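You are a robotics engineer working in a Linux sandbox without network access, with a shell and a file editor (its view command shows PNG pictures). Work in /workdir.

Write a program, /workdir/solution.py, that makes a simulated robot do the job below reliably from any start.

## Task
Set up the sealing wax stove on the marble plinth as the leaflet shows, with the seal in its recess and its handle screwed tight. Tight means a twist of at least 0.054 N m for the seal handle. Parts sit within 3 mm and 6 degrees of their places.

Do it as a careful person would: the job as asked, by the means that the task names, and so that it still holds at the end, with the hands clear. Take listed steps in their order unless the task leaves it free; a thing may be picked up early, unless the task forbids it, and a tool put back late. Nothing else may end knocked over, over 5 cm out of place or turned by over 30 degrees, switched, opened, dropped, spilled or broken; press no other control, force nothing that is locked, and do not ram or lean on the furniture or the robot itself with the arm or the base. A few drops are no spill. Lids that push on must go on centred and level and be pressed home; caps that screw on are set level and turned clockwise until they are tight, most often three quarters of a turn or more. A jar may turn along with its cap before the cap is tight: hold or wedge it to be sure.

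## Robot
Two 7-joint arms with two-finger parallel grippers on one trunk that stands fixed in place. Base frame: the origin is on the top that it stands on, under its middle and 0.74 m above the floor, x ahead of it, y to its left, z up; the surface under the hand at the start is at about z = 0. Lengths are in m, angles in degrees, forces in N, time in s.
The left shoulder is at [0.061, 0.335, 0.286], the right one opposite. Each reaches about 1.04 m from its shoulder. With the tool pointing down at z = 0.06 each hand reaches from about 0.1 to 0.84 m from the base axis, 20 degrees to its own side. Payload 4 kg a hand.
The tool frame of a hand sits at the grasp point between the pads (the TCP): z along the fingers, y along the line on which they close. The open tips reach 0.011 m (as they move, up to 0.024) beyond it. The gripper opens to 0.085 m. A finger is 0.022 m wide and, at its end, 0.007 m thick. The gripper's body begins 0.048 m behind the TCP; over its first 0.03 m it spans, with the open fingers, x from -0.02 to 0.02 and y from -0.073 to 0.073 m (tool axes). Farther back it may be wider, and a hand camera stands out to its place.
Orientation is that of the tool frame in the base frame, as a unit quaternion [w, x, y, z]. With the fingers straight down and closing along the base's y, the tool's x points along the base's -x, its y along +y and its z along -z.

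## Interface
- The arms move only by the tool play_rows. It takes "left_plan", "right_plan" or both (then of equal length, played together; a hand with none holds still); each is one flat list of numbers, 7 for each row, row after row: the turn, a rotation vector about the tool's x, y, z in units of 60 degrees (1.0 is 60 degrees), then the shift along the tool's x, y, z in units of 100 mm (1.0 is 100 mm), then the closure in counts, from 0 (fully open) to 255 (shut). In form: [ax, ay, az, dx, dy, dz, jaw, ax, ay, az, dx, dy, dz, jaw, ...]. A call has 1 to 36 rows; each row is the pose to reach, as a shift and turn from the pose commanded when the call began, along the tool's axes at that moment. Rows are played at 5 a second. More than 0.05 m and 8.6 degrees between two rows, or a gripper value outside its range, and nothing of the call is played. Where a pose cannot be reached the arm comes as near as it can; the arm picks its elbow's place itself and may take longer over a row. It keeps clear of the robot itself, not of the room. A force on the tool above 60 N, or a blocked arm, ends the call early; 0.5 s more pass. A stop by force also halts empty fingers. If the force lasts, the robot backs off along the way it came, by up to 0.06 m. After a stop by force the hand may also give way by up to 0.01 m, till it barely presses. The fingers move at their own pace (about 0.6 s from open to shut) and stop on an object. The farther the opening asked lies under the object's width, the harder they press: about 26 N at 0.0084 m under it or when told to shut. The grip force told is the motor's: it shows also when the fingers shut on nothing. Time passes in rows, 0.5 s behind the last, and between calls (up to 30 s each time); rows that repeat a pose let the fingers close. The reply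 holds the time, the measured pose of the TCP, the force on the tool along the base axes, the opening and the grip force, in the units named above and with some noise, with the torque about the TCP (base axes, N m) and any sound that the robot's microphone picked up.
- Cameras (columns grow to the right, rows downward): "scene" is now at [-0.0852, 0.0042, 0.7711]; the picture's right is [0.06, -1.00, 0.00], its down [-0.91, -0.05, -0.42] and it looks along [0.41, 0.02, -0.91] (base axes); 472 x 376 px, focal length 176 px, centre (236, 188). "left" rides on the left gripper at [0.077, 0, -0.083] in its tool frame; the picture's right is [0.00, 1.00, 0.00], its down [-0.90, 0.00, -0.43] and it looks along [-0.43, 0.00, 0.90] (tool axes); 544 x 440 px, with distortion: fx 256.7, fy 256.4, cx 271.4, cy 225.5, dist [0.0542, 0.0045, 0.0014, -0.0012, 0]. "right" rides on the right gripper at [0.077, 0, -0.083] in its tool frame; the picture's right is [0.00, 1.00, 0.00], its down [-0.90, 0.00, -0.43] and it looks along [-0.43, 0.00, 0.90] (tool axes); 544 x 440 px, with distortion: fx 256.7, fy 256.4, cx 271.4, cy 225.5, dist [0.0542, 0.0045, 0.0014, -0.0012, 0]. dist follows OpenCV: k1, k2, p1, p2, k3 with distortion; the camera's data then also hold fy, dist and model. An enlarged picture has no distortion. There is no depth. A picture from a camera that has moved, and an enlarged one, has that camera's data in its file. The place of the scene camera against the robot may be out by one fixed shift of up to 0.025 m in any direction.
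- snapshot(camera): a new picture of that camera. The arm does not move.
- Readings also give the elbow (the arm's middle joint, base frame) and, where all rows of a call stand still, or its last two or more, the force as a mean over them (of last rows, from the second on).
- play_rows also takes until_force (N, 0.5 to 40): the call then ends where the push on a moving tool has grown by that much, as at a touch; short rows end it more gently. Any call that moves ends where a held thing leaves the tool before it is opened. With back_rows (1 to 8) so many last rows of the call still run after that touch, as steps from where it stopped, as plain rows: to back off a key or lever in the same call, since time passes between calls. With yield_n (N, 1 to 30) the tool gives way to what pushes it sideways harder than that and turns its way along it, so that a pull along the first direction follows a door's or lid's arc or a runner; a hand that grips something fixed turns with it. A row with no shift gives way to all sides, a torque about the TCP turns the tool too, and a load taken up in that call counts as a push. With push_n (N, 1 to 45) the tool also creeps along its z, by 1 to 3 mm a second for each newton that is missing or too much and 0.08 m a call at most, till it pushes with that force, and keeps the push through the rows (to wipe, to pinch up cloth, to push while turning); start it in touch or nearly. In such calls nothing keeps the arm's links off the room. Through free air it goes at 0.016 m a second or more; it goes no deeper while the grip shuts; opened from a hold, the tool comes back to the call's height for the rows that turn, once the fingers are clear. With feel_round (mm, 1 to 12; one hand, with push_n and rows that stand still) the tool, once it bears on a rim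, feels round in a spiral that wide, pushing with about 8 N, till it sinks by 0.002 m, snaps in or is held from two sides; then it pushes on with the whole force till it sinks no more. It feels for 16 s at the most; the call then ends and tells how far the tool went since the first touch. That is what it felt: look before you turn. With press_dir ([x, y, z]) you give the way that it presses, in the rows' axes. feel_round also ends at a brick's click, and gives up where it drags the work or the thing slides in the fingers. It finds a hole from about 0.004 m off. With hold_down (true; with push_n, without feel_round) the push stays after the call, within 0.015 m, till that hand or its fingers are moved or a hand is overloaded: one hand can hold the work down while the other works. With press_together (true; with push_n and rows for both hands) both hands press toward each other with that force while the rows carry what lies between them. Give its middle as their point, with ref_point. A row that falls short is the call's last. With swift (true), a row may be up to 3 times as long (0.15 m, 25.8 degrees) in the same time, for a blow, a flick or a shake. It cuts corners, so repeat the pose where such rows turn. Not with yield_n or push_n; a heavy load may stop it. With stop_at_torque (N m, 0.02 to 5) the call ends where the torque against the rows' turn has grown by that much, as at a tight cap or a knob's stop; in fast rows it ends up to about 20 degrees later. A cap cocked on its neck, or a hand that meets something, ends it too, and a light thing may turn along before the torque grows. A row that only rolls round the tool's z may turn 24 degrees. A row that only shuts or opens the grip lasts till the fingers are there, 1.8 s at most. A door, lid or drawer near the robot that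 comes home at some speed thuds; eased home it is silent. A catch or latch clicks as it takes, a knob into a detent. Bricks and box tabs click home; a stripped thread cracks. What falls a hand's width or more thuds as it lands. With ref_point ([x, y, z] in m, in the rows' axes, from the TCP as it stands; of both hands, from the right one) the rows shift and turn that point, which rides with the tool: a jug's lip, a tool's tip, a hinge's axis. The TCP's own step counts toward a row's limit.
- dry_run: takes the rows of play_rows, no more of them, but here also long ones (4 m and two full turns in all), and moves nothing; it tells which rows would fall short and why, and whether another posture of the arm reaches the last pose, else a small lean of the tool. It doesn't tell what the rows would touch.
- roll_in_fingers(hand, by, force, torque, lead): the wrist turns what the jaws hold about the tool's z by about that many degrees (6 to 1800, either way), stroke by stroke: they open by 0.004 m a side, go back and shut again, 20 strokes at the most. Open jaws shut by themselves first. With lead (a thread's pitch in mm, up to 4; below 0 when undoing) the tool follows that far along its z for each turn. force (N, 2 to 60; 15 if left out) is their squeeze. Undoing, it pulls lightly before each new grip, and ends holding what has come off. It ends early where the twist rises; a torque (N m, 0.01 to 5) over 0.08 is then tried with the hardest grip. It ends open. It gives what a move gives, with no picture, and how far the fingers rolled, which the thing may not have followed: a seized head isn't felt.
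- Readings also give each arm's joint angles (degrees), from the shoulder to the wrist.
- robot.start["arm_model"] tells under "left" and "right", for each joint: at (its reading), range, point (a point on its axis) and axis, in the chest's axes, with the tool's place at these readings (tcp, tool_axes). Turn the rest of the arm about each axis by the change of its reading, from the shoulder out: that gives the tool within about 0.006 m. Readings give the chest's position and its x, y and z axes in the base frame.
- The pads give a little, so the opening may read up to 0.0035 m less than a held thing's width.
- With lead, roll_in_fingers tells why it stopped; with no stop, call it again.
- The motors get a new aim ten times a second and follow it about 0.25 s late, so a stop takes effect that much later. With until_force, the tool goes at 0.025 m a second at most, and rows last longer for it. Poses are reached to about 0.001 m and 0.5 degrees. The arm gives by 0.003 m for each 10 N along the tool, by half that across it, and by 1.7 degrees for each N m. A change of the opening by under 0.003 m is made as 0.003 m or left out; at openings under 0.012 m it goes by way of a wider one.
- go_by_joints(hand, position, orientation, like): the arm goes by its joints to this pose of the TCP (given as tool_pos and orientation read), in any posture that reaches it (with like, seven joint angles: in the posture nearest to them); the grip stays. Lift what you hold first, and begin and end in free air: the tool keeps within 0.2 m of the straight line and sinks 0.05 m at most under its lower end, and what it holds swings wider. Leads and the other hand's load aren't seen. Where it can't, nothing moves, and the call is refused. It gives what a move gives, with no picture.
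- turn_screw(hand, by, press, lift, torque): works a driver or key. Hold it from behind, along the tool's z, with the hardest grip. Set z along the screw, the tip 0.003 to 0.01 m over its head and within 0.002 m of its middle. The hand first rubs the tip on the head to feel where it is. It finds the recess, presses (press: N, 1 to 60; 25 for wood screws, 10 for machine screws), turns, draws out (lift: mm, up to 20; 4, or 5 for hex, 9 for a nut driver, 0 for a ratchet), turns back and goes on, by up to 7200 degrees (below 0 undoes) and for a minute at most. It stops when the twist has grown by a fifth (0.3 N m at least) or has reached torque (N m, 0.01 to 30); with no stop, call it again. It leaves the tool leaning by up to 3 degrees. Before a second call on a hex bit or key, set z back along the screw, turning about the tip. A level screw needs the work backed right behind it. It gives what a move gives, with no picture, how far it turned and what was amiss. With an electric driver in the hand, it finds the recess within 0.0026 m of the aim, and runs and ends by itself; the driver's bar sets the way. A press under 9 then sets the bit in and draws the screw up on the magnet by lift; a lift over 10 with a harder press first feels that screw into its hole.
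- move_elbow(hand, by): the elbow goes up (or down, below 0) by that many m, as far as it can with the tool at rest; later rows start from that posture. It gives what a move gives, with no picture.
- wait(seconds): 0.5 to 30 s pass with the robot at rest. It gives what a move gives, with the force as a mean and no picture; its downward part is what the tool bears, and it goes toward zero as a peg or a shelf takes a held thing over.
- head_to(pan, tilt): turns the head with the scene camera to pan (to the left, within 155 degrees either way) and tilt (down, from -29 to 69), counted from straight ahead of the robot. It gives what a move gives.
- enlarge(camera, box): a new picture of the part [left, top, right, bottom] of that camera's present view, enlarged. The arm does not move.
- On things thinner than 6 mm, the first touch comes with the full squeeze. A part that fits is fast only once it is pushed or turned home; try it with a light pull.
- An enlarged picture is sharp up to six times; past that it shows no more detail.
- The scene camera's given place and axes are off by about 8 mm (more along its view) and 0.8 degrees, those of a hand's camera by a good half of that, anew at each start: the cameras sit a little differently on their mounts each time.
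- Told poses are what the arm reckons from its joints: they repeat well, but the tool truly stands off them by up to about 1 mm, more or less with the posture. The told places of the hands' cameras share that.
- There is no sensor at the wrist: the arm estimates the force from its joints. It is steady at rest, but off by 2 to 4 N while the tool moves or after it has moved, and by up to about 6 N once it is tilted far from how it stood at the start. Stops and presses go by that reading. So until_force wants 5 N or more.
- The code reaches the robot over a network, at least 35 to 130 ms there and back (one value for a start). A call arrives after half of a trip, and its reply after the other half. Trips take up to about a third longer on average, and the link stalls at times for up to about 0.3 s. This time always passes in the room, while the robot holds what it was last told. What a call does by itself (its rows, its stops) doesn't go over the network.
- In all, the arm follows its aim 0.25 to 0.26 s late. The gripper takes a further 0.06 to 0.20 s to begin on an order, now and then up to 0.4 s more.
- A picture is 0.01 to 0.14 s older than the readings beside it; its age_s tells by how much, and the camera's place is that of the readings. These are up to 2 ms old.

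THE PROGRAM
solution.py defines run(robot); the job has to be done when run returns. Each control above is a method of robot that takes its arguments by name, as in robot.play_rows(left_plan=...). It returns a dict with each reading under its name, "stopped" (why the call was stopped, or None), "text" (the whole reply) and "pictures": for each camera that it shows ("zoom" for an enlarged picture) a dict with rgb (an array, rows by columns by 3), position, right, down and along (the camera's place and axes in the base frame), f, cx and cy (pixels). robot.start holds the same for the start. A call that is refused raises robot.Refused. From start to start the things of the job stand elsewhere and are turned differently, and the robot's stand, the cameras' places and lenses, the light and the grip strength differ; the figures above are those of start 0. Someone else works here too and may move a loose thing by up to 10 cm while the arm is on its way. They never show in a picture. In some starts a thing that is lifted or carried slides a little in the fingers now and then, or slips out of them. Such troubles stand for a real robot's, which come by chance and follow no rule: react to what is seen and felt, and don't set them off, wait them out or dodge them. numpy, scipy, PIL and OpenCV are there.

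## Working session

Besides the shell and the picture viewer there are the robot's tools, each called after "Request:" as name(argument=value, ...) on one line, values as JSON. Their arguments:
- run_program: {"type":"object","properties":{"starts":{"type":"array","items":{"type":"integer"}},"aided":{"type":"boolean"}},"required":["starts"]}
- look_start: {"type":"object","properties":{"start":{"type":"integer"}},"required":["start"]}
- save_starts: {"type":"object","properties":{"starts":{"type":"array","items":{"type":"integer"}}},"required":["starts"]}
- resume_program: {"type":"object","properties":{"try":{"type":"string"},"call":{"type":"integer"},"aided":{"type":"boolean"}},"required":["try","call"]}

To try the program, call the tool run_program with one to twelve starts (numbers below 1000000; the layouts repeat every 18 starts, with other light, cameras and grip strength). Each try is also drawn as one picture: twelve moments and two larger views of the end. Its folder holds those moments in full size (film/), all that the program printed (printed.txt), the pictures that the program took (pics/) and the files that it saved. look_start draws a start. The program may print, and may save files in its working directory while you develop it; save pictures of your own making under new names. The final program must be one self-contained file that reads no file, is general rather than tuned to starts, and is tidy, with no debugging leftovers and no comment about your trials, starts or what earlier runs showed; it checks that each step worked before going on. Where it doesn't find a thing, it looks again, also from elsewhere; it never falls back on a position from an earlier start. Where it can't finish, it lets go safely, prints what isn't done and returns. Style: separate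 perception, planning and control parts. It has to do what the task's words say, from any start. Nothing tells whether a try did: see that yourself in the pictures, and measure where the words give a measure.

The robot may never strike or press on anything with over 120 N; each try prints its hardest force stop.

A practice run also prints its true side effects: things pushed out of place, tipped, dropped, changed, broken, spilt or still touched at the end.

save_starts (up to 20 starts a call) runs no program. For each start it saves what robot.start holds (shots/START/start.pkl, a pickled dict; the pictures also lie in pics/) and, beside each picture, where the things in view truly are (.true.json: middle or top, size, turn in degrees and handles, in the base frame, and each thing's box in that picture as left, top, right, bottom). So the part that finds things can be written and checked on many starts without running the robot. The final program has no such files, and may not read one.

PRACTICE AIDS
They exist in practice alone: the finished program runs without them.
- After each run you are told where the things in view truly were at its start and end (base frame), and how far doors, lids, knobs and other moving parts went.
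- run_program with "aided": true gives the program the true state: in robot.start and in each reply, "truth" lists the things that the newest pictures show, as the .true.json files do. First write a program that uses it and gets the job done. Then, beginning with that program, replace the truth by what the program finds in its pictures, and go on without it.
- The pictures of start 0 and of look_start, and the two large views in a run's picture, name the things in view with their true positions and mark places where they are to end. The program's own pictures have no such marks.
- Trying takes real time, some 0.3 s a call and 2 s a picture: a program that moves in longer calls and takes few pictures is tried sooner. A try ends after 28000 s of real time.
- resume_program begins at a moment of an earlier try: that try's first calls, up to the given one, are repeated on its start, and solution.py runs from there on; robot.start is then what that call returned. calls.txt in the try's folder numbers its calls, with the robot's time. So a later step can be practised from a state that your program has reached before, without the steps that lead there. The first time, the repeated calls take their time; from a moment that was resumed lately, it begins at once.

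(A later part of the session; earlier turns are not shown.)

```bash
cd /workdir && cat src/10_geometry.py && cat src/20_perception.py
```

```text
"""Sets up the sealing wax stove as its leaflet shows.

The file has five parts: shapes, perception, planning, control and the job itself.
Lengths are in metres (shape tables in millimetres), angles in degrees, poses 4 x 4 matrices.
"""
from collections import namedtuple
from contextlib import suppress
from dataclasses import dataclass, field
from functools import cached_property, lru_cache
from itertools import islice, product

import cv2
import numpy as np
from scipy.spatial import ConvexHull
from scipy.spatial.transform import Rotation

MM = 1e-3
X, Y, Z = np.eye(3)


# ======================================================================================
# Shapes: poses, solids, and the things of the job
# ======================================================================================

def shift(offset):
    pose = np.eye(4)
    pose[:3, 3] = offset
    return pose


def at(x, y, z):
    return shift(np.array([x, y, z]) * MM)


def turn(axis, degrees=1.0):
    """The pose that turns about axis by degrees times the length of axis."""
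    pose = np.eye(4)
    pose[:3, :3] = cv2.Rodrigues(np.radians(np.asarray(axis, float) * degrees))[0]
    return pose


def turn_about(point, axis, degrees=1.0):
    return shift(point) @ turn(axis, degrees) @ shift(-np.asarray(point))


def inverse(pose):
    result = np.eye(4)
    result[:3, :3] = pose[:3, :3].T
    result[:3, 3] = -pose[:3, 3] @ pose[:3, :3]
    return result


def carry(pose, points):
    return points @ pose[:3, :3].T + pose[:3, 3]


def length(vectors):
    return np.sqrt(np.square(vectors).sum(-1))


def unit(vectors):
    return vectors / (length(vectors)[..., None] + 1e-12)


def angle_between(a, b):
    return np.degrees(np.arccos(np.clip((unit(a) * unit(b)).sum(-1), -1, 1)))


def rotation_vector(pose):
    return Rotation.from_matrix(pose[..., :3, :3]).as_rotvec(degrees=True)


def heading(vector):
    return np.degrees(np.arctan2(vector[..., 1], vector[..., 0]))


def wrap(degrees, period=360.0):
    return (degrees + period / 2) % period - period / 2


def aligning(a, b):
    """The axis and angle of the least turn that brings direction a onto direction b."""
    axis = np.cross(a, b)
    if length(axis) < 1e-9:
        axis = np.cross(a, X if abs(a[0]) < 0.9 else Y)
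    return unit(axis), angle_between(a, b)


def spread(low, high, spacing):
    """The middles of equal cells, about spacing long, between low and high."""
    count = max(1, round((high - low) / spacing))
    return low + (np.arange(count) + 0.5) * (high - low) / count


def span(low, high, spacing):
    """Equal steps, spacing long at most, from low to high."""
    return np.linspace(low, high, int(np.ceil((high - low) / spacing)) + 1)


class Solid:
    """A simple body within a shape. An edge point has a tangent and the normals of two faces."""

    def __init__(self, colour, frame):
        self.colour, self.frame, self.into = colour, frame, inverse(frame)

    def distance(self, points):
        return self.own_distance(carry(self.into, points))

    def edges(self, eye):
        points, *directions = self.own_edges(carry(self.into, eye))
        return [carry(self.frame, points)] + [d @ self.frame[:3, :3].T for d in directions]

    def surface(self, spacing):
        points = self.own_surface(spacing)
        return carry(self.frame, points)


def outside(a, b):
    """The distance from a corner's two faces, given the signed distance from each."""
    return np.where((a > 0) & (b > 0), np.hypot(a, b), np.maximum(a, b))


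class Round(Solid):
    """A body turned about its z, from (z, radius) pairs."""

    def __init__(self, colour, profile, frame=np.eye(4)):
        super().__init__(colour, frame)
        self.z, self.r = np.array(profile, float).T * MM

    def own_distance(self, p):
        radial = np.hypot(p[..., 0], p[..., 1]) - np.interp(p[..., 2], self.z, self.r)
        return outside(radial, np.maximum(self.z[0] - p[..., 2], p[..., 2] - self.z[-1]))

    def side(self, z, phi):
        """Points of the turned side, with the slope's direction and the normal at them."""
        k = np.clip(np.searchsorted(self.z, z) - 1, 0, len(self.z) - 2)
        slope = (np.diff(self.r) / np.diff(self.z))[k][:, None]
        out = np.stack([np.cos(phi), np.sin(phi), 0 * phi], 1)
        points = out * np.interp(z, self.z, self.r)[:, None] + np.outer(z, Z)
        return points, unit(out * slope + Z), unit(out - slope * Z)

    def ring(self, k):
        """The edge points round the profile's kth corner, and whether that is one of the two rims."""
        count = int(np.clip(self.r[k] / MM * 3, 10, 48))
        phi = spread(0, 2 * np.pi, 2 * np.pi / count)
        (points, _, below), (_, _, above) = (self.side(np.full(count, self.z[k] + d), phi) for d in (-1e-7, 1e-7))
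        rim = np.full(count, k in (0, len(self.z) - 1))
        if rim[0]:
            above = np.tile(Z if k else -Z, (count, 1))
        return points, unit(np.cross(Z, below)), below, above, rim

    @cached_property
    def rings(self):
        return [np.concatenate(column) for column in zip(*map(self.ring, range(len(self.z))))]

    def own_edges(self, eye):
        *rings, rim = self.rings
        facing = [((eye - rings[0]) * normals).sum(1) > 0 for normals in rings[2:]]
        rings = [column[rim | (facing[0] != facing[1])] for column in rings]
        z = spread(self.z[0], self.z[-1], 2 * MM)
        radius = np.interp(z, self.z, self.r)
        slope = (np.interp(z + 1e-6, self.z, self.r) - radius) / 1e-6
        cosine = (radius + slope * (eye[2] - z)) / (np.hypot(eye[0], eye[1]) + 1e-9)
        z, half = z[abs(cosine) < 0.9], np.arccos(cosine[abs(cosine) < 0.9])
        points, tangents, normals = self.side(np.r_[z, z], np.arctan2(eye[1], eye[0]) + np.r_[half, -half])
        lean = 0.01 * unit(eye - points)
        limbs = (points, tangents, normals + lean, normals - lean)
        return [np.vstack(pair) for pair in zip(rings, limbs)]

    def own_surface(self, spacing):
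        rings = [(z, np.interp(z, self.z, self.r)) for z in np.union1d(self.z, span(*self.z[[0, -1]], spacing))]
        rings += [(self.z[end], r) for end in (0, -1) for r in spread(0, self.r[end], spacing)]
        return np.array([(r * np.cos(phi), r * np.sin(phi), z) for z, r in rings
                         for phi in spread(0, 2 * np.pi, min(spacing / r, np.pi / 4))])


class Block(Solid):
    """A box about the origin of its frame, with the edges along its z rounded."""

    def __init__(self, colour, size, frame, rounding=0.0):
        super().__init__(colour, frame)
        self.half, self.rounding = np.array(size, float) * MM / 2, rounding * MM

    def own_distance(self, p):
        x, y = (abs(p[..., k]) - self.half[k] + self.rounding for k in (0, 1))
        return outside(outside(x, y) - self.rounding, abs(p[..., 2]) - self.half[2])

    @cached_property
    def creases(self):
        rows = []
        for along, a, b in ((X, Y, Z), (Y, X, Z), (Z, X, Y))[:2 if self.rounding else 3]:
            reach = self.half @ along - self.rounding
            for sa, sb, t in product((-1, 1), (-1, 1), spread(-reach, reach, max(2 * MM, reach / 12))):
                rows.append(((sa * a + sb * b) * self.half + t * along, along, sa * a, sb * b))
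        return list(np.array(rows).transpose(1, 0, 2))

    def own_edges(self, eye):
        return self.creases

    def own_surface(self, spacing):
        points = np.array(list(product(*(span(-half, half, spacing) for half in self.half))))
        points = points[(abs(points) > self.half - 1e-6).any(1)]
        core = np.clip(points[:, :2], self.rounding - self.half[:2], self.half[:2] - self.rounding)
        beyond = points[:, :2] - core
        points[:, :2] = core + unit(beyond) * np.minimum(length(beyond), self.rounding)[:, None]
        return points


@dataclass(eq=False)
class Shape:
    """Solids less holes.

    order: how often it repeats about its z (0: every turn looks alike).
    mark: the colour that gives it away in a picture, with that patch's middle and radius.
    rests: the tilts about its y at which it lies on a level floor.
    leans: (tilt, spin about its z) pairs in which it may lean on a step.
    """
    name: str
    solids: list
    holes: list = field(default_factory=list)
    order: int = 1
    mark: tuple = None
    rests: tuple = (0,)
    leans: tuple = ()

    def distance(self, points):
        result = np.min([solid.distance(points) for solid in self.solids], 0)
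        for hole in self.holes:
            result = np.maximum(result, -hole.distance(points))
        return result

    @cached_property
    def skin(self):
        """Points all over the surface, closer together on the smaller solids."""
        sizes = [length(np.ptp(solid.surface(1.0), axis=0)) for solid in self.solids]
        return np.vstack([solid.surface(max(4 * MM, size / 12)) for solid, size in zip(self.solids, sizes)])

    @cached_property
    def middle(self):
        return (self.skin.min(0) + self.skin.max(0)) / 2

    @cached_property
    def radius(self):
        return length(self.skin - self.middle).max()

    @cached_property
    def girth(self):
        return 2 * length(self.skin[:, :2]).max()

    def nearest_rest(self, up):
        """Of the shape's own directions that point up when it rests, the nearest to up."""
        spins = range(0, 360, 360 // self.order) if self.order else [heading(up)]
        ups = [carry(turn(Z, spin) @ turn(Y, tilt), Z) for tilt, spin in product(self.rests, spins)]
        return max(ups, key=lambda rest: rest @ up)

    def edges(self, eye):
        """The edge points that show from eye: points, tangents, outward, colours, on the outline."""
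        columns = []
        for solid in self.solids + self.holes:
            points, tangents, first, second = solid.edges(eye)
            hollow = solid in self.holes
            first = -first if hollow else first
            facing = [np.einsum("ij,ij->i", normal, eye - points) > 0 for normal in (first, second)]
            shown = facing[1] & (second[:, 2] ** 2 > 0.9) if hollow else facing[0] | facing[1]
            outline = facing[0] != facing[1]
            for other in self.solids:
                if not hollow and other is not solid and other.colour == solid.colour:
                    outline[outline] = ~meets(other, points[outline], points[outline] - eye)
            colours = np.full(len(points), solid.colour)
            columns.append([c[shown] for c in (points, tangents, first + second, colours, outline)])
        columns = [np.concatenate(column) for column in zip(*columns)]
        shown = ~meets(self, columns[0], eye - columns[0])
        return [column[shown] for column in columns]


def meets(body, points, directions):
    """Which of the rays from the points run into the body."""
    return body.distance(points[:, None] + unit(directions)[:, None] * RAY_STEPS[:, None]).min(1) < -0.1 * MM


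RAY_STEPS = np.r_[0.5, 1, 2, 3.5, np.arange(5, 30, 3), np.arange(32, 115, 6)] * MM
BLUE, WHITE, DARK, BRASS, WOOD, TAN, PURPLE, MIRROR = range(8)

# The plinth's own frame: x runs from the ring to the recess, z = 0 is its underside.
RING_X, RECESS_X, PLINTH_TOP = -35, 52, 24
CORNERS = [(-21, -21), (-21, 21), (21, 21), (21, -21)]
BOARD_TOP = 11 * MM

BOARD = Shape("board", [Block(BLUE, (280, 800, 11), at(0, 0, 5.5))])
HOLDER = Shape("pillar holder", [Block(TAN, (30, 30, 12), at(0, 0, 6), 3)], [Round(TAN, [(2, 3.4), (12, 3.4)])])
STAND = Shape("plate stand", [Block(TAN, (36, 36, 12), at(0, 0, 6), 3)])
REST = Shape("spoon rest", [Block(TAN, (60, 60, 12), at(0, 0, 6), 3)], [Round(TAN, [(0, 14.4), (12, 14.4)])])
PEG = Shape("peg", [Round(TAN, [(0, 3.5), (13, 3.5)])])
# What is built onto the board, in the board's own frame.
FITTINGS = [(HOLDER, at(x, y, 11)) for x, y in product((-80, -10), (240, 300))]
FITTINGS += [(STAND, at(20, 160, 11)), (REST, at(30, -260, 11)), (PEG, at(-76, -248, 11))]

PLINTH = Shape(
    "plinth",
    [Block(WHITE, (170, 100, 24), at(0, 0, 12), 8),
     Round(BRASS, [(24, 21.8), (29, 21.8)], at(RING_X, 0, 0)),
     Block(PURPLE, (24.9, 24.9, 0.1), at(RECESS_X, 0, 17.95))],
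    [Round(BRASS, [(24, 19.6), (29, 19.6)], at(RING_X, 0, 0)),
     Block(WHITE, (24.9, 24.9, 6), at(RECESS_X, 0, 21))]
    + [Round(WHITE, [(14, 3.4), (24, 3.4)], at(RING_X + x, y, 0)) for x, y in CORNERS],
    mark=(WHITE, (0, 0, 24), 55))
TEA_LIGHT = Shape(
    "tea light",
    [Round(MIRROR, [(0, 19), (15.9, 18.99)]), Round(WHITE, [(15.9, 19), (16, 19)])],
    order=0, mark=(WHITE, (0, 0, 16), 19), rests=(0, 90), leans=((20, 0),))
PILLAR = Shape(
    "pillar",
    [Round(BRASS, [(0, 2), (1.5, 3), (9, 3)]), Round(BRASS, [(9, 6), (57, 6)]),
     Round(BRASS, [(57, 3), (64.5, 3), (66, 2)])],
    order=0, mark=(BRASS, (0, 0, 33), 9), rests=(0, 90), leans=((75, 0),))
PLATE = Shape(
    "plate", [Block(DARK, (58, 58, 8), at(0, 0, 4), 4)],
    [Round(DARK, [(0, 14.4), (8, 14.4)])] + [Round(DARK, [(0, 3.74), (8, 3.74)], at(x, y, 0)) for x, y in CORNERS],
    order=4, mark=(DARK, (0, 0, 8), 30), leans=((15, 0),))
SPOON = Shape(
    "spoon",
    [Round(BRASS, [(-9.1, 7.9), (-5.2, 12.2), (0, 13.6)]), Round(BRASS, [(0, 18), (2.1, 18)]),
     Round(BRASS, [(0, 1.9), (22.8, 1.9)], at(-16, 0, 2.3) @ turn(Y, -74.7)),
     Round(WOOD, [(37.7, 4.5), (50, 6.2), (82.8, 6.2), (88, 4)], at(0, 0, 8.7) @ turn(Y, -90))],
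    mark=(PURPLE, (0, 0, 5), 11), rests=(9,), leans=((0, 0), (17, 0)))
HEAD = Shape(
    "seal head",
    [Block(BRASS, (24, 24, 14), at(0, 0, 7)), Round(BRASS, [(14, 8.3), (17, 8.3)]),
     Round(BRASS, [(17, 4.15), (25.8, 4.15), (27, 3)])],
    order=4, mark=(BRASS, (0, 0, 9), 13), rests=(0, 90, 125, 180), leans=((20, 45), (35, 0), (65, 0)))
HANDLE = Shape(
    "seal handle",
    [Round(BRASS, [(0, 9.3), (13.9, 9.3)]),
     Round(WOOD, [(13.9, 8.5), (24, 6.2), (32, 8.7), (40, 11.2), (48, 14.1), (56, 14.45), (62, 14.45),
                  (66, 14.1), (70, 11.2), (75, 3.9)])],
    order=0, mark=(WOOD, (0, 0, 52), 15), rests=(0, 84), leans=((74, 0), (96, 0)))


def tip_reach(gap):
    """How far the finger tips stand beyond the tool's point; they swing forward as they close."""
    return (11 + np.sqrt(57 ** 2 - (gap / MM / 2 - 5) ** 2) - np.sqrt(57 ** 2 - 37.5 ** 2)) * MM


def pads(gap):
    half, tip = gap / MM / 2, tip_reach(gap) / MM
    return [Block(DARK, (22, 39, 7.5), at(0, side * (half + 3.75), tip - 19.5) @ turn(X, 90), 4) for side in (-1, 1)]


def fingers(gap):
    half, tip = gap / MM / 2, tip_reach(gap) / MM
    links = [(Block(DARK, (18, 9, 34), at(0, side * (half + 10), tip - 24)),
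              Block(DARK, (36, 38, 20), at(0, side * (half + 14), tip - 51))) for side in (-1, 1)]
    return pads(gap) + [link for pair in links for link in pair]


PALM = [Block(DARK, (38, 146, 58), at(0, 0, -77)), Round(DARK, [(-190, 42), (-106, 38)]),
        Round(DARK, [(-330, 48), (-190, 46)]), Block(DARK, (26, 34, 38), at(-44, 0, -104)),
        Block(DARK, (66, 40, 44), at(68, 0, -104)), Block(DARK, (50, 90, 32), at(56, 0, -158))]
< truncated lines 359-363 >
...ing in whole millimetres."""
    return Shape("hand", fingers(gap_mm * MM) + PALM)


@dataclass(eq=False)
class Thing:
    """A shape at a pose. views are the pictures in which it has been seen there."""
    shape: Shape
    pose: np.ndarray
    views: list = field(default_factory=list)

    @property
    def middle(self):
        return carry(self.pose, self.shape.middle)

    @property
    def bottom(self):
        return carry(self.pose, self.shape.skin)[:, 2].min()

    def distance(self, points):
        return self.shape.distance(carry(inverse(self.pose), points))


# ======================================================================================
# Perception: fitting the shapes to the edges in the hand cameras' pictures
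# ======================================================================================

# Tones are (brightness, red over blue, green over both) as logarithms, counted from the board's blue.
TONES = {
    BLUE: ((-2.0, -0.5, -0.12), (0.9, 0.28, 0.12)),
    WHITE: ((0.2, 0.33, -0.10), (3.0, 0.92, 0.10)),
    DARK: ((-3.0, 0.25, -0.12), (0.3, 0.85, 0.10)),
    BRASS: ((-2.0, 0.10, 0.11), (3.0, 4.00, 2.00)),
    WOOD: ((-2.0, 0.85, -0.16), (0.7, 1.90, 0.04)),
    TAN: ((0.0, 0.90, 0.02), (3.0, 1.70, 0.17)),
    PURPLE: ((-2.0, -0.2, -2.00), (1.0, 0.90, -0.20)),
    MIRROR: ((-9.0, -9.0, -9.00), (9.0, 9.00, 9.00)),
}
TONE_SOFTNESS = np.array([0.4, 0.16, 0.06], np.float32)
CAMERA_MOUNT = at(77, 0, -83) @ turn(Y, -25.4) @ turn(Z, 90)
PICTURE_SIZE, PICTURE_MIDDLE = np.array([544, 440]), np.array([271.4, 225.5])
PICTURE_FOCAL, PICTURE_BULGE = 256.5, 0.0542

Edges = namedtuple("Edges", "points pixels normals colours outline weights")


def tones(rgb):
    red, green, blue = cv2.split(np.log(rgb + np.float32(4)))
    return cv2.merge([green, red - blue, green - (red + blue) / 2])


def board_blue(rgb):
    """The tone of the board in a picture of which it fills a good part."""
    all_tones = tones(cv2.blur(rgb.astype(np.float32), (3, 3))).reshape(-1, 3)
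    return np.median(all_tones[all_tones[:, 1] < np.percentile(all_tones[:, 1], 8) + 0.15], 0)


def sample(image, pixels):
    flat = pixels.astype(np.float32).reshape(len(pixels), -1, 2)
    values = cv2.remap(image, flat, None, cv2.INTER_LINEAR, borderMode=cv2.BORDER_REPLICATE)
    return values.reshape(pixels.shape[:-1] + image.shape[2:])


def contrast(a, b):
    """How plainly two colours differ, from 0 to 1."""
    difference = length(a - b) / (length(a + b) / 2 + 30)
    return difference ** 2 / (difference ** 2 + 0.1 ** 2)


@dataclass
class Camera:
    """What is learnt about a hand's camera: its pose on the tool and the board's tone in it."""
    mount: np.ndarray
    blue: np.ndarray = None

    def box(self, tool, point, radius):
        """The part of the picture that shows a ball about point, or None if that is out of view."""
        x, y, depth = carry(inverse(tool @ self.mount), point)
        if depth < 0.03:
            return None
        slant = np.array([x, y]) / depth
        middle = PICTURE_MIDDLE + PICTURE_FOCAL * slant * (1 + PICTURE_BULGE * slant @ slant)
        size = PICTURE_FOCAL * radius / depth
        if (middle < size / 2).any() or (middle > PICTURE_SIZE - size / 2).any():
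            return None
        half = np.clip(size * (1 + slant @ slant / 2), 37, 180) * np.array([1.23, 1])
        middle = np.clip(middle, half + 1, PICTURE_SIZE - half - 1)
        return [*(middle - half), *(middle + half)]


class View:
    """An enlarged picture, with the pose of the camera that took it."""

    def __init__(self, picture, camera, tool, gap=None):
        self.pose = tool @ camera.mount
        self.eye, self.into = self.pose[:3, 3], inverse(self.pose)
        self.focal, self.centre = float(picture["f"]), np.array([picture["cx"], picture["cy"]], float)
        self.rgb = cv2.GaussianBlur(picture["rgb"].astype(np.float32), (0, 0), 0.8)
        self.size, self.blue, self.maps = np.array(self.rgb.shape[1::-1]), camera.blue, {}
        self.open = np.ones(self.rgb.shape[:2], np.uint8)
        for solid in fingers(gap) + PALM[:1] if gap is not None else []:
            corners = self.project(carry(tool, solid.surface(1.0)))
            cv2.fillConvexPoly(self.open, cv2.convexHull(corners.astype(np.int32)), 0)
        self.open = cv2.erode(self.open, np.ones((7, 7), np.uint8))

    def project(self, points):
        local = carry(self.into, points)
        return self.focal * local[..., :2] / np.maximum(local[..., 2:], 0.01) + self.centre

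    def onto_level(self, pixels, height):
        """Where the rays of the pixels meet a level."""
        slant = (np.asarray(pixels) - self.centre) / self.focal
        rays = slant @ self.pose[:3, :2].T + self.pose[:3, 2]
        return self.eye + rays * (height - self.eye[2]) / np.minimum(rays[..., 2:], -0.05)

    def scale(self, point):
        """Pixels a metre at this point."""
        return self.focal / max(carry(self.into, point)[2], 0.01)

    def shows(self, pixels):
        column, row = np.clip(pixels, 0, self.size - 1).astype(int).T
        return ((pixels > 2) & (pixels < self.size - 3)).all(1) & (self.open[row, column] > 0)

    def likeness(self, colour):
        """How much each pixel looks like the colour, from 0 to 1."""
        if colour not in self.maps:
            low, high = np.array(TONES[colour], np.float32)
            tone = tones(self.rgb) - self.blue
            inside = np.minimum(tone - low, high - tone) / TONE_SOFTNESS
            self.maps[colour] = np.clip(inside.min(2) + 0.5, 0, 1).astype(np.float32)
        return self.maps[colour]

    @cached_property
    def glare(self):
        """How far each pixel is washed out to white, as polished metal may be."""
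        return np.clip((self.rgb[..., :2].min(2) - 225) / 20, 0, 1)

    def own_colour(self, colours, pixels):
        result = np.zeros(pixels.shape[:-1], np.float32)
        for colour in set(colours):
            result[colours == colour] = sample(self.likeness(colour), pixels[colours == colour])
        return result

    def edges(self, shape, pose, others=()):
        """The shape's edge points that should show in this picture."""
        points, tangents, outward, colours, outline = shape.edges(carry(inverse(pose), self.eye))
        points, tangents, outward = carry(pose, points), tangents @ pose[:3, :3].T, outward @ pose[:3, :3].T
        pixels = self.project(points)
        along, out = (self.project(points + MM * d) - pixels for d in (tangents, outward))
        normals = unit(along[:, ::-1] * [1, -1])
        normals *= np.where((normals * out).sum(1) < 0, -1, 1)[:, None]
        middle, shown = carry(pose, shape.middle), self.shows(pixels)
        for other in others:
            if length(other.middle - middle) < other.shape.radius + shape.radius + 0.06:
                shown[shown] = ~meets(other, points[shown], self.eye - points[shown])
        foreshortening = np.minimum(length(along) / (self.scale(middle) * MM), 1)
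        weights = foreshortening * np.where(outline, 1, 0.4) * np.where(colours == MIRROR, 0.3, 1)
        return Edges(*(c[shown] for c in (points, pixels, normals, colours, outline, weights)))

    def evidence(self, edges, pixels, side):
        """How well each edge point is borne out at the pixels, looking side pixels to either side."""
        step = side * edges.normals[:, None]
        inner, outer = pixels - step, pixels + step
        own, other = self.own_colour(edges.colours, inner), self.own_colour(edges.colours, outer)
        own = np.maximum(own, sample(self.glare, inner) * (edges.colours == BRASS)[:, None])
        colour = own * (1 - 0.5 * other * edges.outline[:, None])
        return contrast(sample(self.rgb, inner), sample(self.rgb, outer)) * (0.1 + 0.9 * colour)

    def slide(self, shape, pose, reach, others=()):
        """The best score of the shape when moved across the picture by up to reach, and that move."""
        edges, scale = self.edges(shape, pose, others), self.scale(carry(pose, shape.middle))
        if len(edges.points) < 12:
            return 0.0, np.zeros(3)
        edges = Edges(*(column[::1 + len(edges.points) // 130] for column in edges))
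        side = max(1.5, min(0.06 * shape.radius, reach / 2) * scale)
        steps = side * np.arange(-(count := int(reach * scale / side + 0.5)), count + 1)
        moves = np.stack(np.meshgrid(steps, steps), -1).reshape(-1, 2)
        scores = edges.weights @ self.evidence(edges, edges.pixels[:, None] + moves, side)
        scores *= (1 - 0.05 * (length(moves) / (reach * scale)) ** 2) / (edges.weights.sum() + 3)
        return scores.max(), self.pose[:3, :2] @ moves[scores.argmax()] / scale

    def nearest_edges(self, edges, reach):
        """For each edge point: how many pixels outward the picture's edge lies, and how plain it is."""
        count, side = int(reach / 0.6) + 2, 1.2
        offsets = 0.6 * np.arange(-count, count + 1)
        pixels = edges.pixels[:, None] + offsets[:, None] * edges.normals[:, None]
        across, along = side * edges.normals[:, None], 1.5 * edges.normals[:, None, ::-1] * [1, -1]
        inner, outer = (sum(sample(self.rgb, pixels + sign * across + k * along) for k in (-1, 0, 1)) / 3
                        for sign in (-1, 1))
        slope = length(inner - outer)
        peak = (slope[:, 1:-1] >= slope[:, :-2]) & (slope[:, 1:-1] > slope[:, 2:])
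        plain = np.sqrt(contrast(inner, outer) * self.evidence(edges, pixels, 3.0))[:, 1:-1] * peak
        best = (plain * np.exp(-(offsets[1:-1] / reach) ** 2)).argmax(1)
        rows = np.arange(len(best))
        before, top, after = (slope[rows, best + k] for k in range(3))
        fine = np.clip((before - after) / (2 * (before - 2 * top + after) - 1e-6), -0.5, 0.5)
        return offsets[best + 1] + 0.6 * fine, plain[rows, best]

    def support(self, shape, pose, others=()):
        """The share of the shape's edges that the picture shows where they should be."""
        edges = self.edges(shape, pose, others)
        if len(edges.points) < 12:
            return None
        near = max(1.0, 0.45 * MM * self.scale(carry(pose, shape.middle)))
        offsets, plain = self.nearest_edges(edges, 2 * near)
        return edges.weights @ (plain * np.exp(-(offsets / near) ** 2 / 2)) / (edges.weights.sum() + 3)

    @cached_property
    def ridges(self):
        """The pixels on the picture's edges, and how plain each is."""
        grey = np.log(cv2.GaussianBlur(self.rgb, (0, 0), 0.8).mean(2) + 25)
        slopes = [cv2.Sobel(grey, cv2.CV_32F, *order, scale=1 / 8) for order in ((1, 0), (0, 1))]
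        steepness = np.hypot(*slopes)
        faintest = 1e4 * max(0.008, 2.5 * np.median(steepness))
        lines = cv2.Canny(*(np.int16(1e4 * slope) for slope in slopes), faintest, 1.7 * faintest, L2gradient=True)
        rows, columns = np.nonzero(lines * self.open)
        return np.c_[columns, rows], np.tanh(steepness[rows, columns] / 0.025)

    def explained(self, shape, pose, others=()):
        """The share of the picture's edges of the shape's colour near it that the shape accounts for."""
        edges, middle = self.edges(shape, pose, others), carry(pose, shape.middle)
        pixels, plain = self.ridges
        coloured = cv2.dilate(self.likeness(shape.solids[0].colour), np.ones((5, 5)))[pixels[:, 1], pixels[:, 0]]
        near = (length(pixels - self.project(middle)) < 1.5 * shape.radius * self.scale(middle)) & (coloured > 0.5)
        offsets = (pixels[near, None] - edges.pixels) / (MM * self.scale(middle))
        across = (offsets * edges.normals).sum(2)
        match = np.exp(-(across / 0.8) ** 2 - (length(offsets) / 2.5) ** 4).max(1, initial=0)
        return plain[near] @ match / (plain[near].sum() + 1)


Fit = namedtuple("Fit", "pose support")


def fit(shape, guess, views, slack, reach=0.0, others=(), axes=np.eye(3)):
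    """The pose near guess at which the shape's edges lie on those in the views.

    slack says how far the pose is likely to lie from guess: along the three axes (mm) and about
    them (degrees). All views but the last may be off by a shift of their own, as the arm is.
    """
    pose, start = guess, carry(guess, shape.middle)
    shifts = np.array([view.slide(shape, guess, reach, others)[1] if reach else np.zeros(3) for view in views])
    pose, shifts = shift(shifts[-1]) @ pose, shifts - shifts[-1]
    stiffness = np.kron(np.eye(2), axes.T) / (np.asarray(slack) * np.repeat([MM, np.pi / 180], 3))[:, None]
    count = 3 + 3 * len(views)
    for width in np.array([2.2, 1.6, 1.1, 0.8, 0.6, 0.5]) * MM * (1 + shape.radius / 0.05):
        middle, sights = carry(pose, shape.middle), []
        for k, view in enumerate(views):
            edges = view.edges(shape, shift(shifts[k]) @ pose, others)
            if len(edges.points) >= 12:
                pixels = max(2.0, width * view.scale(middle))
                offsets, plain = view.nearest_edges(edges, pixels)
                gradient = np.stack([((view.project(edges.points + 1e-5 * axis) - edges.pixels) * edges.normals).sum(1)
                                     for axis in (X, Y, Z)], 1) / 1e-5
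                rows = np.zeros((len(offsets), count + 3))
                rows[:, :6] = np.hstack([gradient, np.cross(edges.points - middle - shifts[k], gradient)])
                rows[:, 6 + 3 * k:9 + 3 * k] = gradient
                weights = edges.weights * plain * 60 / (edges.weights.sum() + 30)
                sights.append((rows[:, :count], offsets, weights, pixels / 3))
        prior = np.eye(count) / (1.5 * MM)
        prior[:6, :6] = stiffness
        strayed = np.r_[middle - start, np.radians(rotation_vector(pose @ inverse(guess))), shifts[:-1].ravel()]
        step = np.zeros(count)
        for softness in (2, 1.4, 1, 1):
            normal, pull = prior.T @ prior, -prior.T @ prior @ strayed
            for rows, offsets, weights, noise in sights:
                weighted = rows.T * weights / (1 + ((offsets - rows @ step) / (softness * noise)) ** 2) ** 2
                normal, pull = normal + weighted @ rows, pull + weighted @ offsets
            step = np.linalg.solve(normal, pull)
        pose = shift(step[:3]) @ turn_about(middle, np.degrees(step[3:6])) @ pose
        shifts[:-1] += step[6:].reshape(-1, 3)
    supports = [view.support(shape, shift(offset) @ pose, others) for view, offset in zip(views, shifts)]
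    return Fit(pose, [support or 0.0 for support in supports])


def calibrate(picture, camera, gap):
    """The camera's true pose on the tool, from where the open finger pads show in its picture."""
    view = View(picture, camera, np.eye(4))
    shape = Shape("pads", pads(gap))
    guesses = [shift(depth * MM * view.pose[:3, 2]) for depth in range(-16, 17, 4)]
    found = max((fit(shape, guess, [view], (10, 10, 10, 0.5, 0.5, 0.5), 10 * MM) for guess in guesses),
                key=lambda found: found.support[0])
    return inverse(found.pose) @ camera.mount, found.support[0]
```

```bash
cd /workdir && cat src/25_scene.py
```

```text
# The heights at which parts rest on these; a pillar's pin hangs down into its holder.
FLAT_TOPS = {PLINTH: 35 * MM, STAND: 23 * MM, REST: 23 * MM, HOLDER: 13 * MM}
LEAFLET_WIDTH = 420  # mm


class Scene:
    """What is known to be on the table, and how to find a thing among the rest."""

    def __init__(self):
        self.board, self.leaflet, self.things = None, None, []

    def find_board(self, views):
        """Places the board and its fittings; tells whether the views bear them out."""
        points = []
        for view in views:
            blue = ((view.likeness(BLUE) > 0.5) * view.open).astype(np.uint8)
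            rows, columns = np.nonzero(cv2.morphologyEx(blue, cv2.MORPH_OPEN, np.ones((15, 15))))
            points.append(view.onto_level(np.c_[columns, rows], BOARD_TOP))
        middle, size, angle = cv2.minAreaRect(np.vstack(points)[:, :2].astype(np.float32))
        guess = shift([*middle, 0]) @ turn(Z, wrap(angle + 90 * (size[0] > size[1]), 180))
        pose = fit(BOARD, guess, views, (30, 30, 0.5, 0.1, 0.1, 3)).pose

        def score(board):
            return np.mean([max(view.slide(shape, board @ place, 8 * MM)[0] for view in views)
                            for shape, place in FITTINGS])

        self.board = Thing(BOARD, max((pose, pose @ turn(Z, 180)), key=score))
        self.things = [Thing(shape, self.board.pose @ place) for shape, place in FITTINGS]
        self.leaflet = self.find_leaflet(views)
        return score(self.board.pose)

    def find_leaflet(self, views):
        """The room that the leaflet takes behind the board, by the edges seen there; all of it, if they are few."""
        origin = self.board.pose[:3, 3]
        x, y, _ = (np.vstack([view.onto_level(view.ridges[0], BOARD_TOP) for view in views]) - origin).T / MM
        marked = np.histogram(y[(x > 152) & (x < 230)], range(-400, 401, 10))[0] > 2
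        shares = np.convolve(marked, np.ones(LEAFLET_WIDTH // 10), "valid") / (LEAFLET_WIDTH // 10)
        middles = (LEAFLET_WIDTH / 2 - 400 + 10 * np.arange(len(shares)))[shares > shares.max() - 0.03]
        low, high = middles[[0, -1]] if shares.max() > 0.6 else (-100, 100)
        place = at(158, (low + high) / 2, 0) @ turn(Y, 27) @ at(20, 0, 150)
        return Thing(Shape("leaflet", [Block(WHITE, (40, LEAFLET_WIDTH + high - low + 10, 300), place)]), shift(origin))

    def record(self, thing, pose, views):
        thing.pose, thing.views = pose, views
        self.things = self.others(thing) + [thing]

    def others(self, *left_out):
        return [thing for thing in self.things if thing not in left_out]

    def on_board(self, points, margin=0.0):
        local = carry(inverse(self.board.pose), points)
        return (abs(local[..., :2]) < BOARD.solids[0].half[:2] - margin).all(-1)

    def on_table(self, points):
        """Whether the points are on the table, and not where the leaflet stands."""
        x, y, _ = np.moveaxis(points - self.board.pose[:3, 3], -1, 0)
        behind = (x > 0.165) & (abs(points[..., 1] - self.leaflet.middle[1]) < (LEAFLET_WIDTH / 2 + 15) * MM)
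        return (x > -0.37) & (x < 0.35) & (abs(y) < 0.8) & ~behind

    def floors(self, points):
        """The height of the table, or of the board or a flat top on it, under each point."""
        heights = BOARD_TOP * self.on_board(points)
        for thing in self.things:
            if thing.shape in FLAT_TOPS:
                local = carry(inverse(thing.pose), points * [1, 1, 0] + 20 * MM * Z)
                heights = np.where(thing.shape.solids[0].distance(local) < 0, FLAT_TOPS[thing.shape], heights)
        return heights

    def near_step(self, point, radius):
        """Whether the floor's height changes within radius of the point."""
        around = point + np.array([carry(turn(Z, yaw), (radius + 3 * MM) * X) for yaw in range(0, 360, 20)])
        return np.ptp(self.floors(np.vstack([around, point]))) > 0

    def patches(self, shape, view, others):
        """The pixels that look most like the shape's mark, and belong to none of the others."""
        colour, _, radius = shape.mark
        grid = np.stack(np.meshgrid(*map(np.arange, view.size)), -1)
        places = view.onto_level(grid, BOARD_TOP)
        free = view.open * (self.on_board(places, 3 * MM) if colour == WHITE else self.on_table(places))
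        for other in others:
            for solid in other.shape.solids:
                if solid.colour == colour or (solid.colour, colour) == (TAN, BRASS):
                    corners = view.project(carry(other.pose, solid.surface(0.01)))
                    cv2.fillConvexPoly(free, cv2.convexHull(corners.astype(np.int32)), 0)
        free = cv2.erode(free, np.ones((5, 5)))
        size = radius * MM * view.scale(places[tuple(view.size[::-1] // 2)])
        likeness = cv2.morphologyEx(view.likeness(colour), cv2.MORPH_CLOSE, np.ones((int(0.8 * size) | 1,) * 2)) * free
        response = cv2.GaussianBlur(likeness, (0, 0), 0.6 * size) - cv2.GaussianBlur(likeness, (0, 0), 1.3 * size)
        peaks = (response >= cv2.dilate(response, np.ones((int(size) | 1,) * 2))) & (response > 0.06)
        return grid[peaks][np.argsort(-response[peaks])[:7]]

    def guesses(self, shape, view, pixel, step):
        """The poses in which the shape may lie with its mark at this pixel."""
        mark, place = np.array(shape.mark[1]) * MM, view.onto_level(pixel, 2 * BOARD_TOP)
        floor = self.floors(place) if shape is not PLINTH else BOARD_TOP
        leans = shape.leans if self.near_step(place, 1.5 * shape.radius) else ()
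        for tilt, spin in [*product(shape.rests, [0]), *leans]:
            rest = turn(Y, -tilt) @ turn(Z, spin)
            height = floor + carry(rest, mark)[2] - carry(rest, shape.skin)[:, 2].min()
            period = 360 if tilt % 180 else 360 / shape.order if shape.order else step
            for yaw in spread(0, period, step):
                yield shift(view.onto_level(pixel, height)) @ turn(Z, yaw) @ rest @ shift(-mark)

    def free_places(self, view, others):
        """Places 25 mm apart all over the floors in view, where none of the others is."""
        grid = np.array(list(product(span(-0.05, 0.7, 0.025), span(-0.9, 0.9, 0.025), [0])))
        grid = grid[self.on_table(grid) & view.shows(view.project(grid))]
        grid[:, 2] = self.floors(grid)
        return grid[np.min([other.distance(grid + 10 * MM * Z) for other in others], 0) > 4 * MM]

    def spot(self, shape, views, others):
        """Rough poses at which the shape may be, the likeliest first."""
        found, step = [], 9 if shape is PLINTH else 24
        for view in views:
            groups = [self.guesses(shape, view, pixel, step) for pixel in self.patches(shape, view, others)]
            if shape is TEA_LIGHT:  # only its outline tells it from the white table and plinth
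                groups.append(map(shift, self.free_places(view, others)))
            for guesses in groups:
                slides = [(*view.slide(shape, guess, 0.6 * shape.radius), guess) for guess in guesses]
                score, offset, guess = max(slides, key=lambda slide: slide[0])
                found.append((score, shift(offset) @ guess))
        distinct = []
        for _, pose in sorted(found, key=lambda entry: -entry[0]):
            middle = carry(pose, shape.middle)
            if all(length(middle - carry(other, shape.middle)) > min(shape.radius, 0.03) for other in distinct):
                distinct.append(pose)
        return distinct

    def recognise(self, shape, rough, views, others):
        """How the shape lies near a rough pose, whichever way round, by enlarged views of that place."""
        pixel = views[-1].project(carry(rough, np.array(shape.mark[1]) * MM))
        guesses = list(self.guesses(shape, views[-1], pixel, 6 if shape is PLINTH else 12))
        reach = 6 * MM + 0.2 * shape.radius
        scores = [sum(view.slide(shape, guess, reach)[0] for view in views) for guess in guesses]
        ranked = [guesses[k] for k in np.argsort(scores)[::-1]]
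        tilts = [round(guess[2, 2], 2) for guess in ranked]
        best = [guess for k, guess in enumerate(ranked) if tilts[:k].count(tilts[k]) < 2]

        def merit(found):
            return np.mean([support * view.explained(shape, found.pose, others)
                            for view, support in zip(views, found.support)])

        return max((self.settle(shape, guess, views, others) for guess in [rough] + best), key=merit)

    def settle(self, shape, guess, views, others):
        """Fits a thing at rest: freely at first, then on its floor, and flat unless it leans on a step."""
        reach = 6 * MM + 0.2 * shape.radius
        if shape is PLINTH:
            guess = shift([*guess[:2, 3], BOARD_TOP]) @ turn(Z, heading(guess[:3, 0]))
            close = fit(shape, guess, views, (3, 3, 0.5, 0.2, 0.2, 2), 0, others)
            far = fit(shape, guess, views, (20, 20, 0.5, 0.2, 0.2, 15), reach, others)
            return far if far.support[-1] > close.support[-1] + 0.08 else close
        thing = Thing(shape, fit(shape, guess, views, (20, 20, 2, 8, 8, 15), reach, others).pose)
        rest = shape.nearest_rest(thing.pose[2, :3])
        axis, lean = aligning(thing.pose[:3, :3] @ rest, Z)
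        too_level_to_lean = rest[2] == 1 and np.radians(lean) * shape.girth < 0.75 * BOARD_TOP
        flat = too_level_to_lean or not self.near_step(thing.middle, shape.radius)
        if flat:
            thing.pose = turn_about(thing.middle, axis, lean) @ thing.pose
        drop = min(np.unique(self.floors(carry(thing.pose, shape.skin))) - thing.bottom, key=abs)
        if abs(drop) < 14 * MM:
            ray = thing.middle - views[-1].eye
            thing.pose = shift(ray * drop / min(ray[2], -0.5 * length(ray))) @ thing.pose
        return fit(shape, thing.pose, views, (20, 20, 0.4, *[0.3 if flat else 3] * 2, 10), 3 * MM, others)

    def is_real(self, shape, found, others, expected):
        """Whether the newest view bears a fit out, and it takes up no other thing's room."""
        skin = carry(found.pose, shape.skin)
        inside = max(np.mean(other.distance(skin) < -2 * MM) for other in others)
        return found.support[-1] > (0.28 if expected else 0.4 if shape is HEAD else 0.48) and inside < 0.1
```

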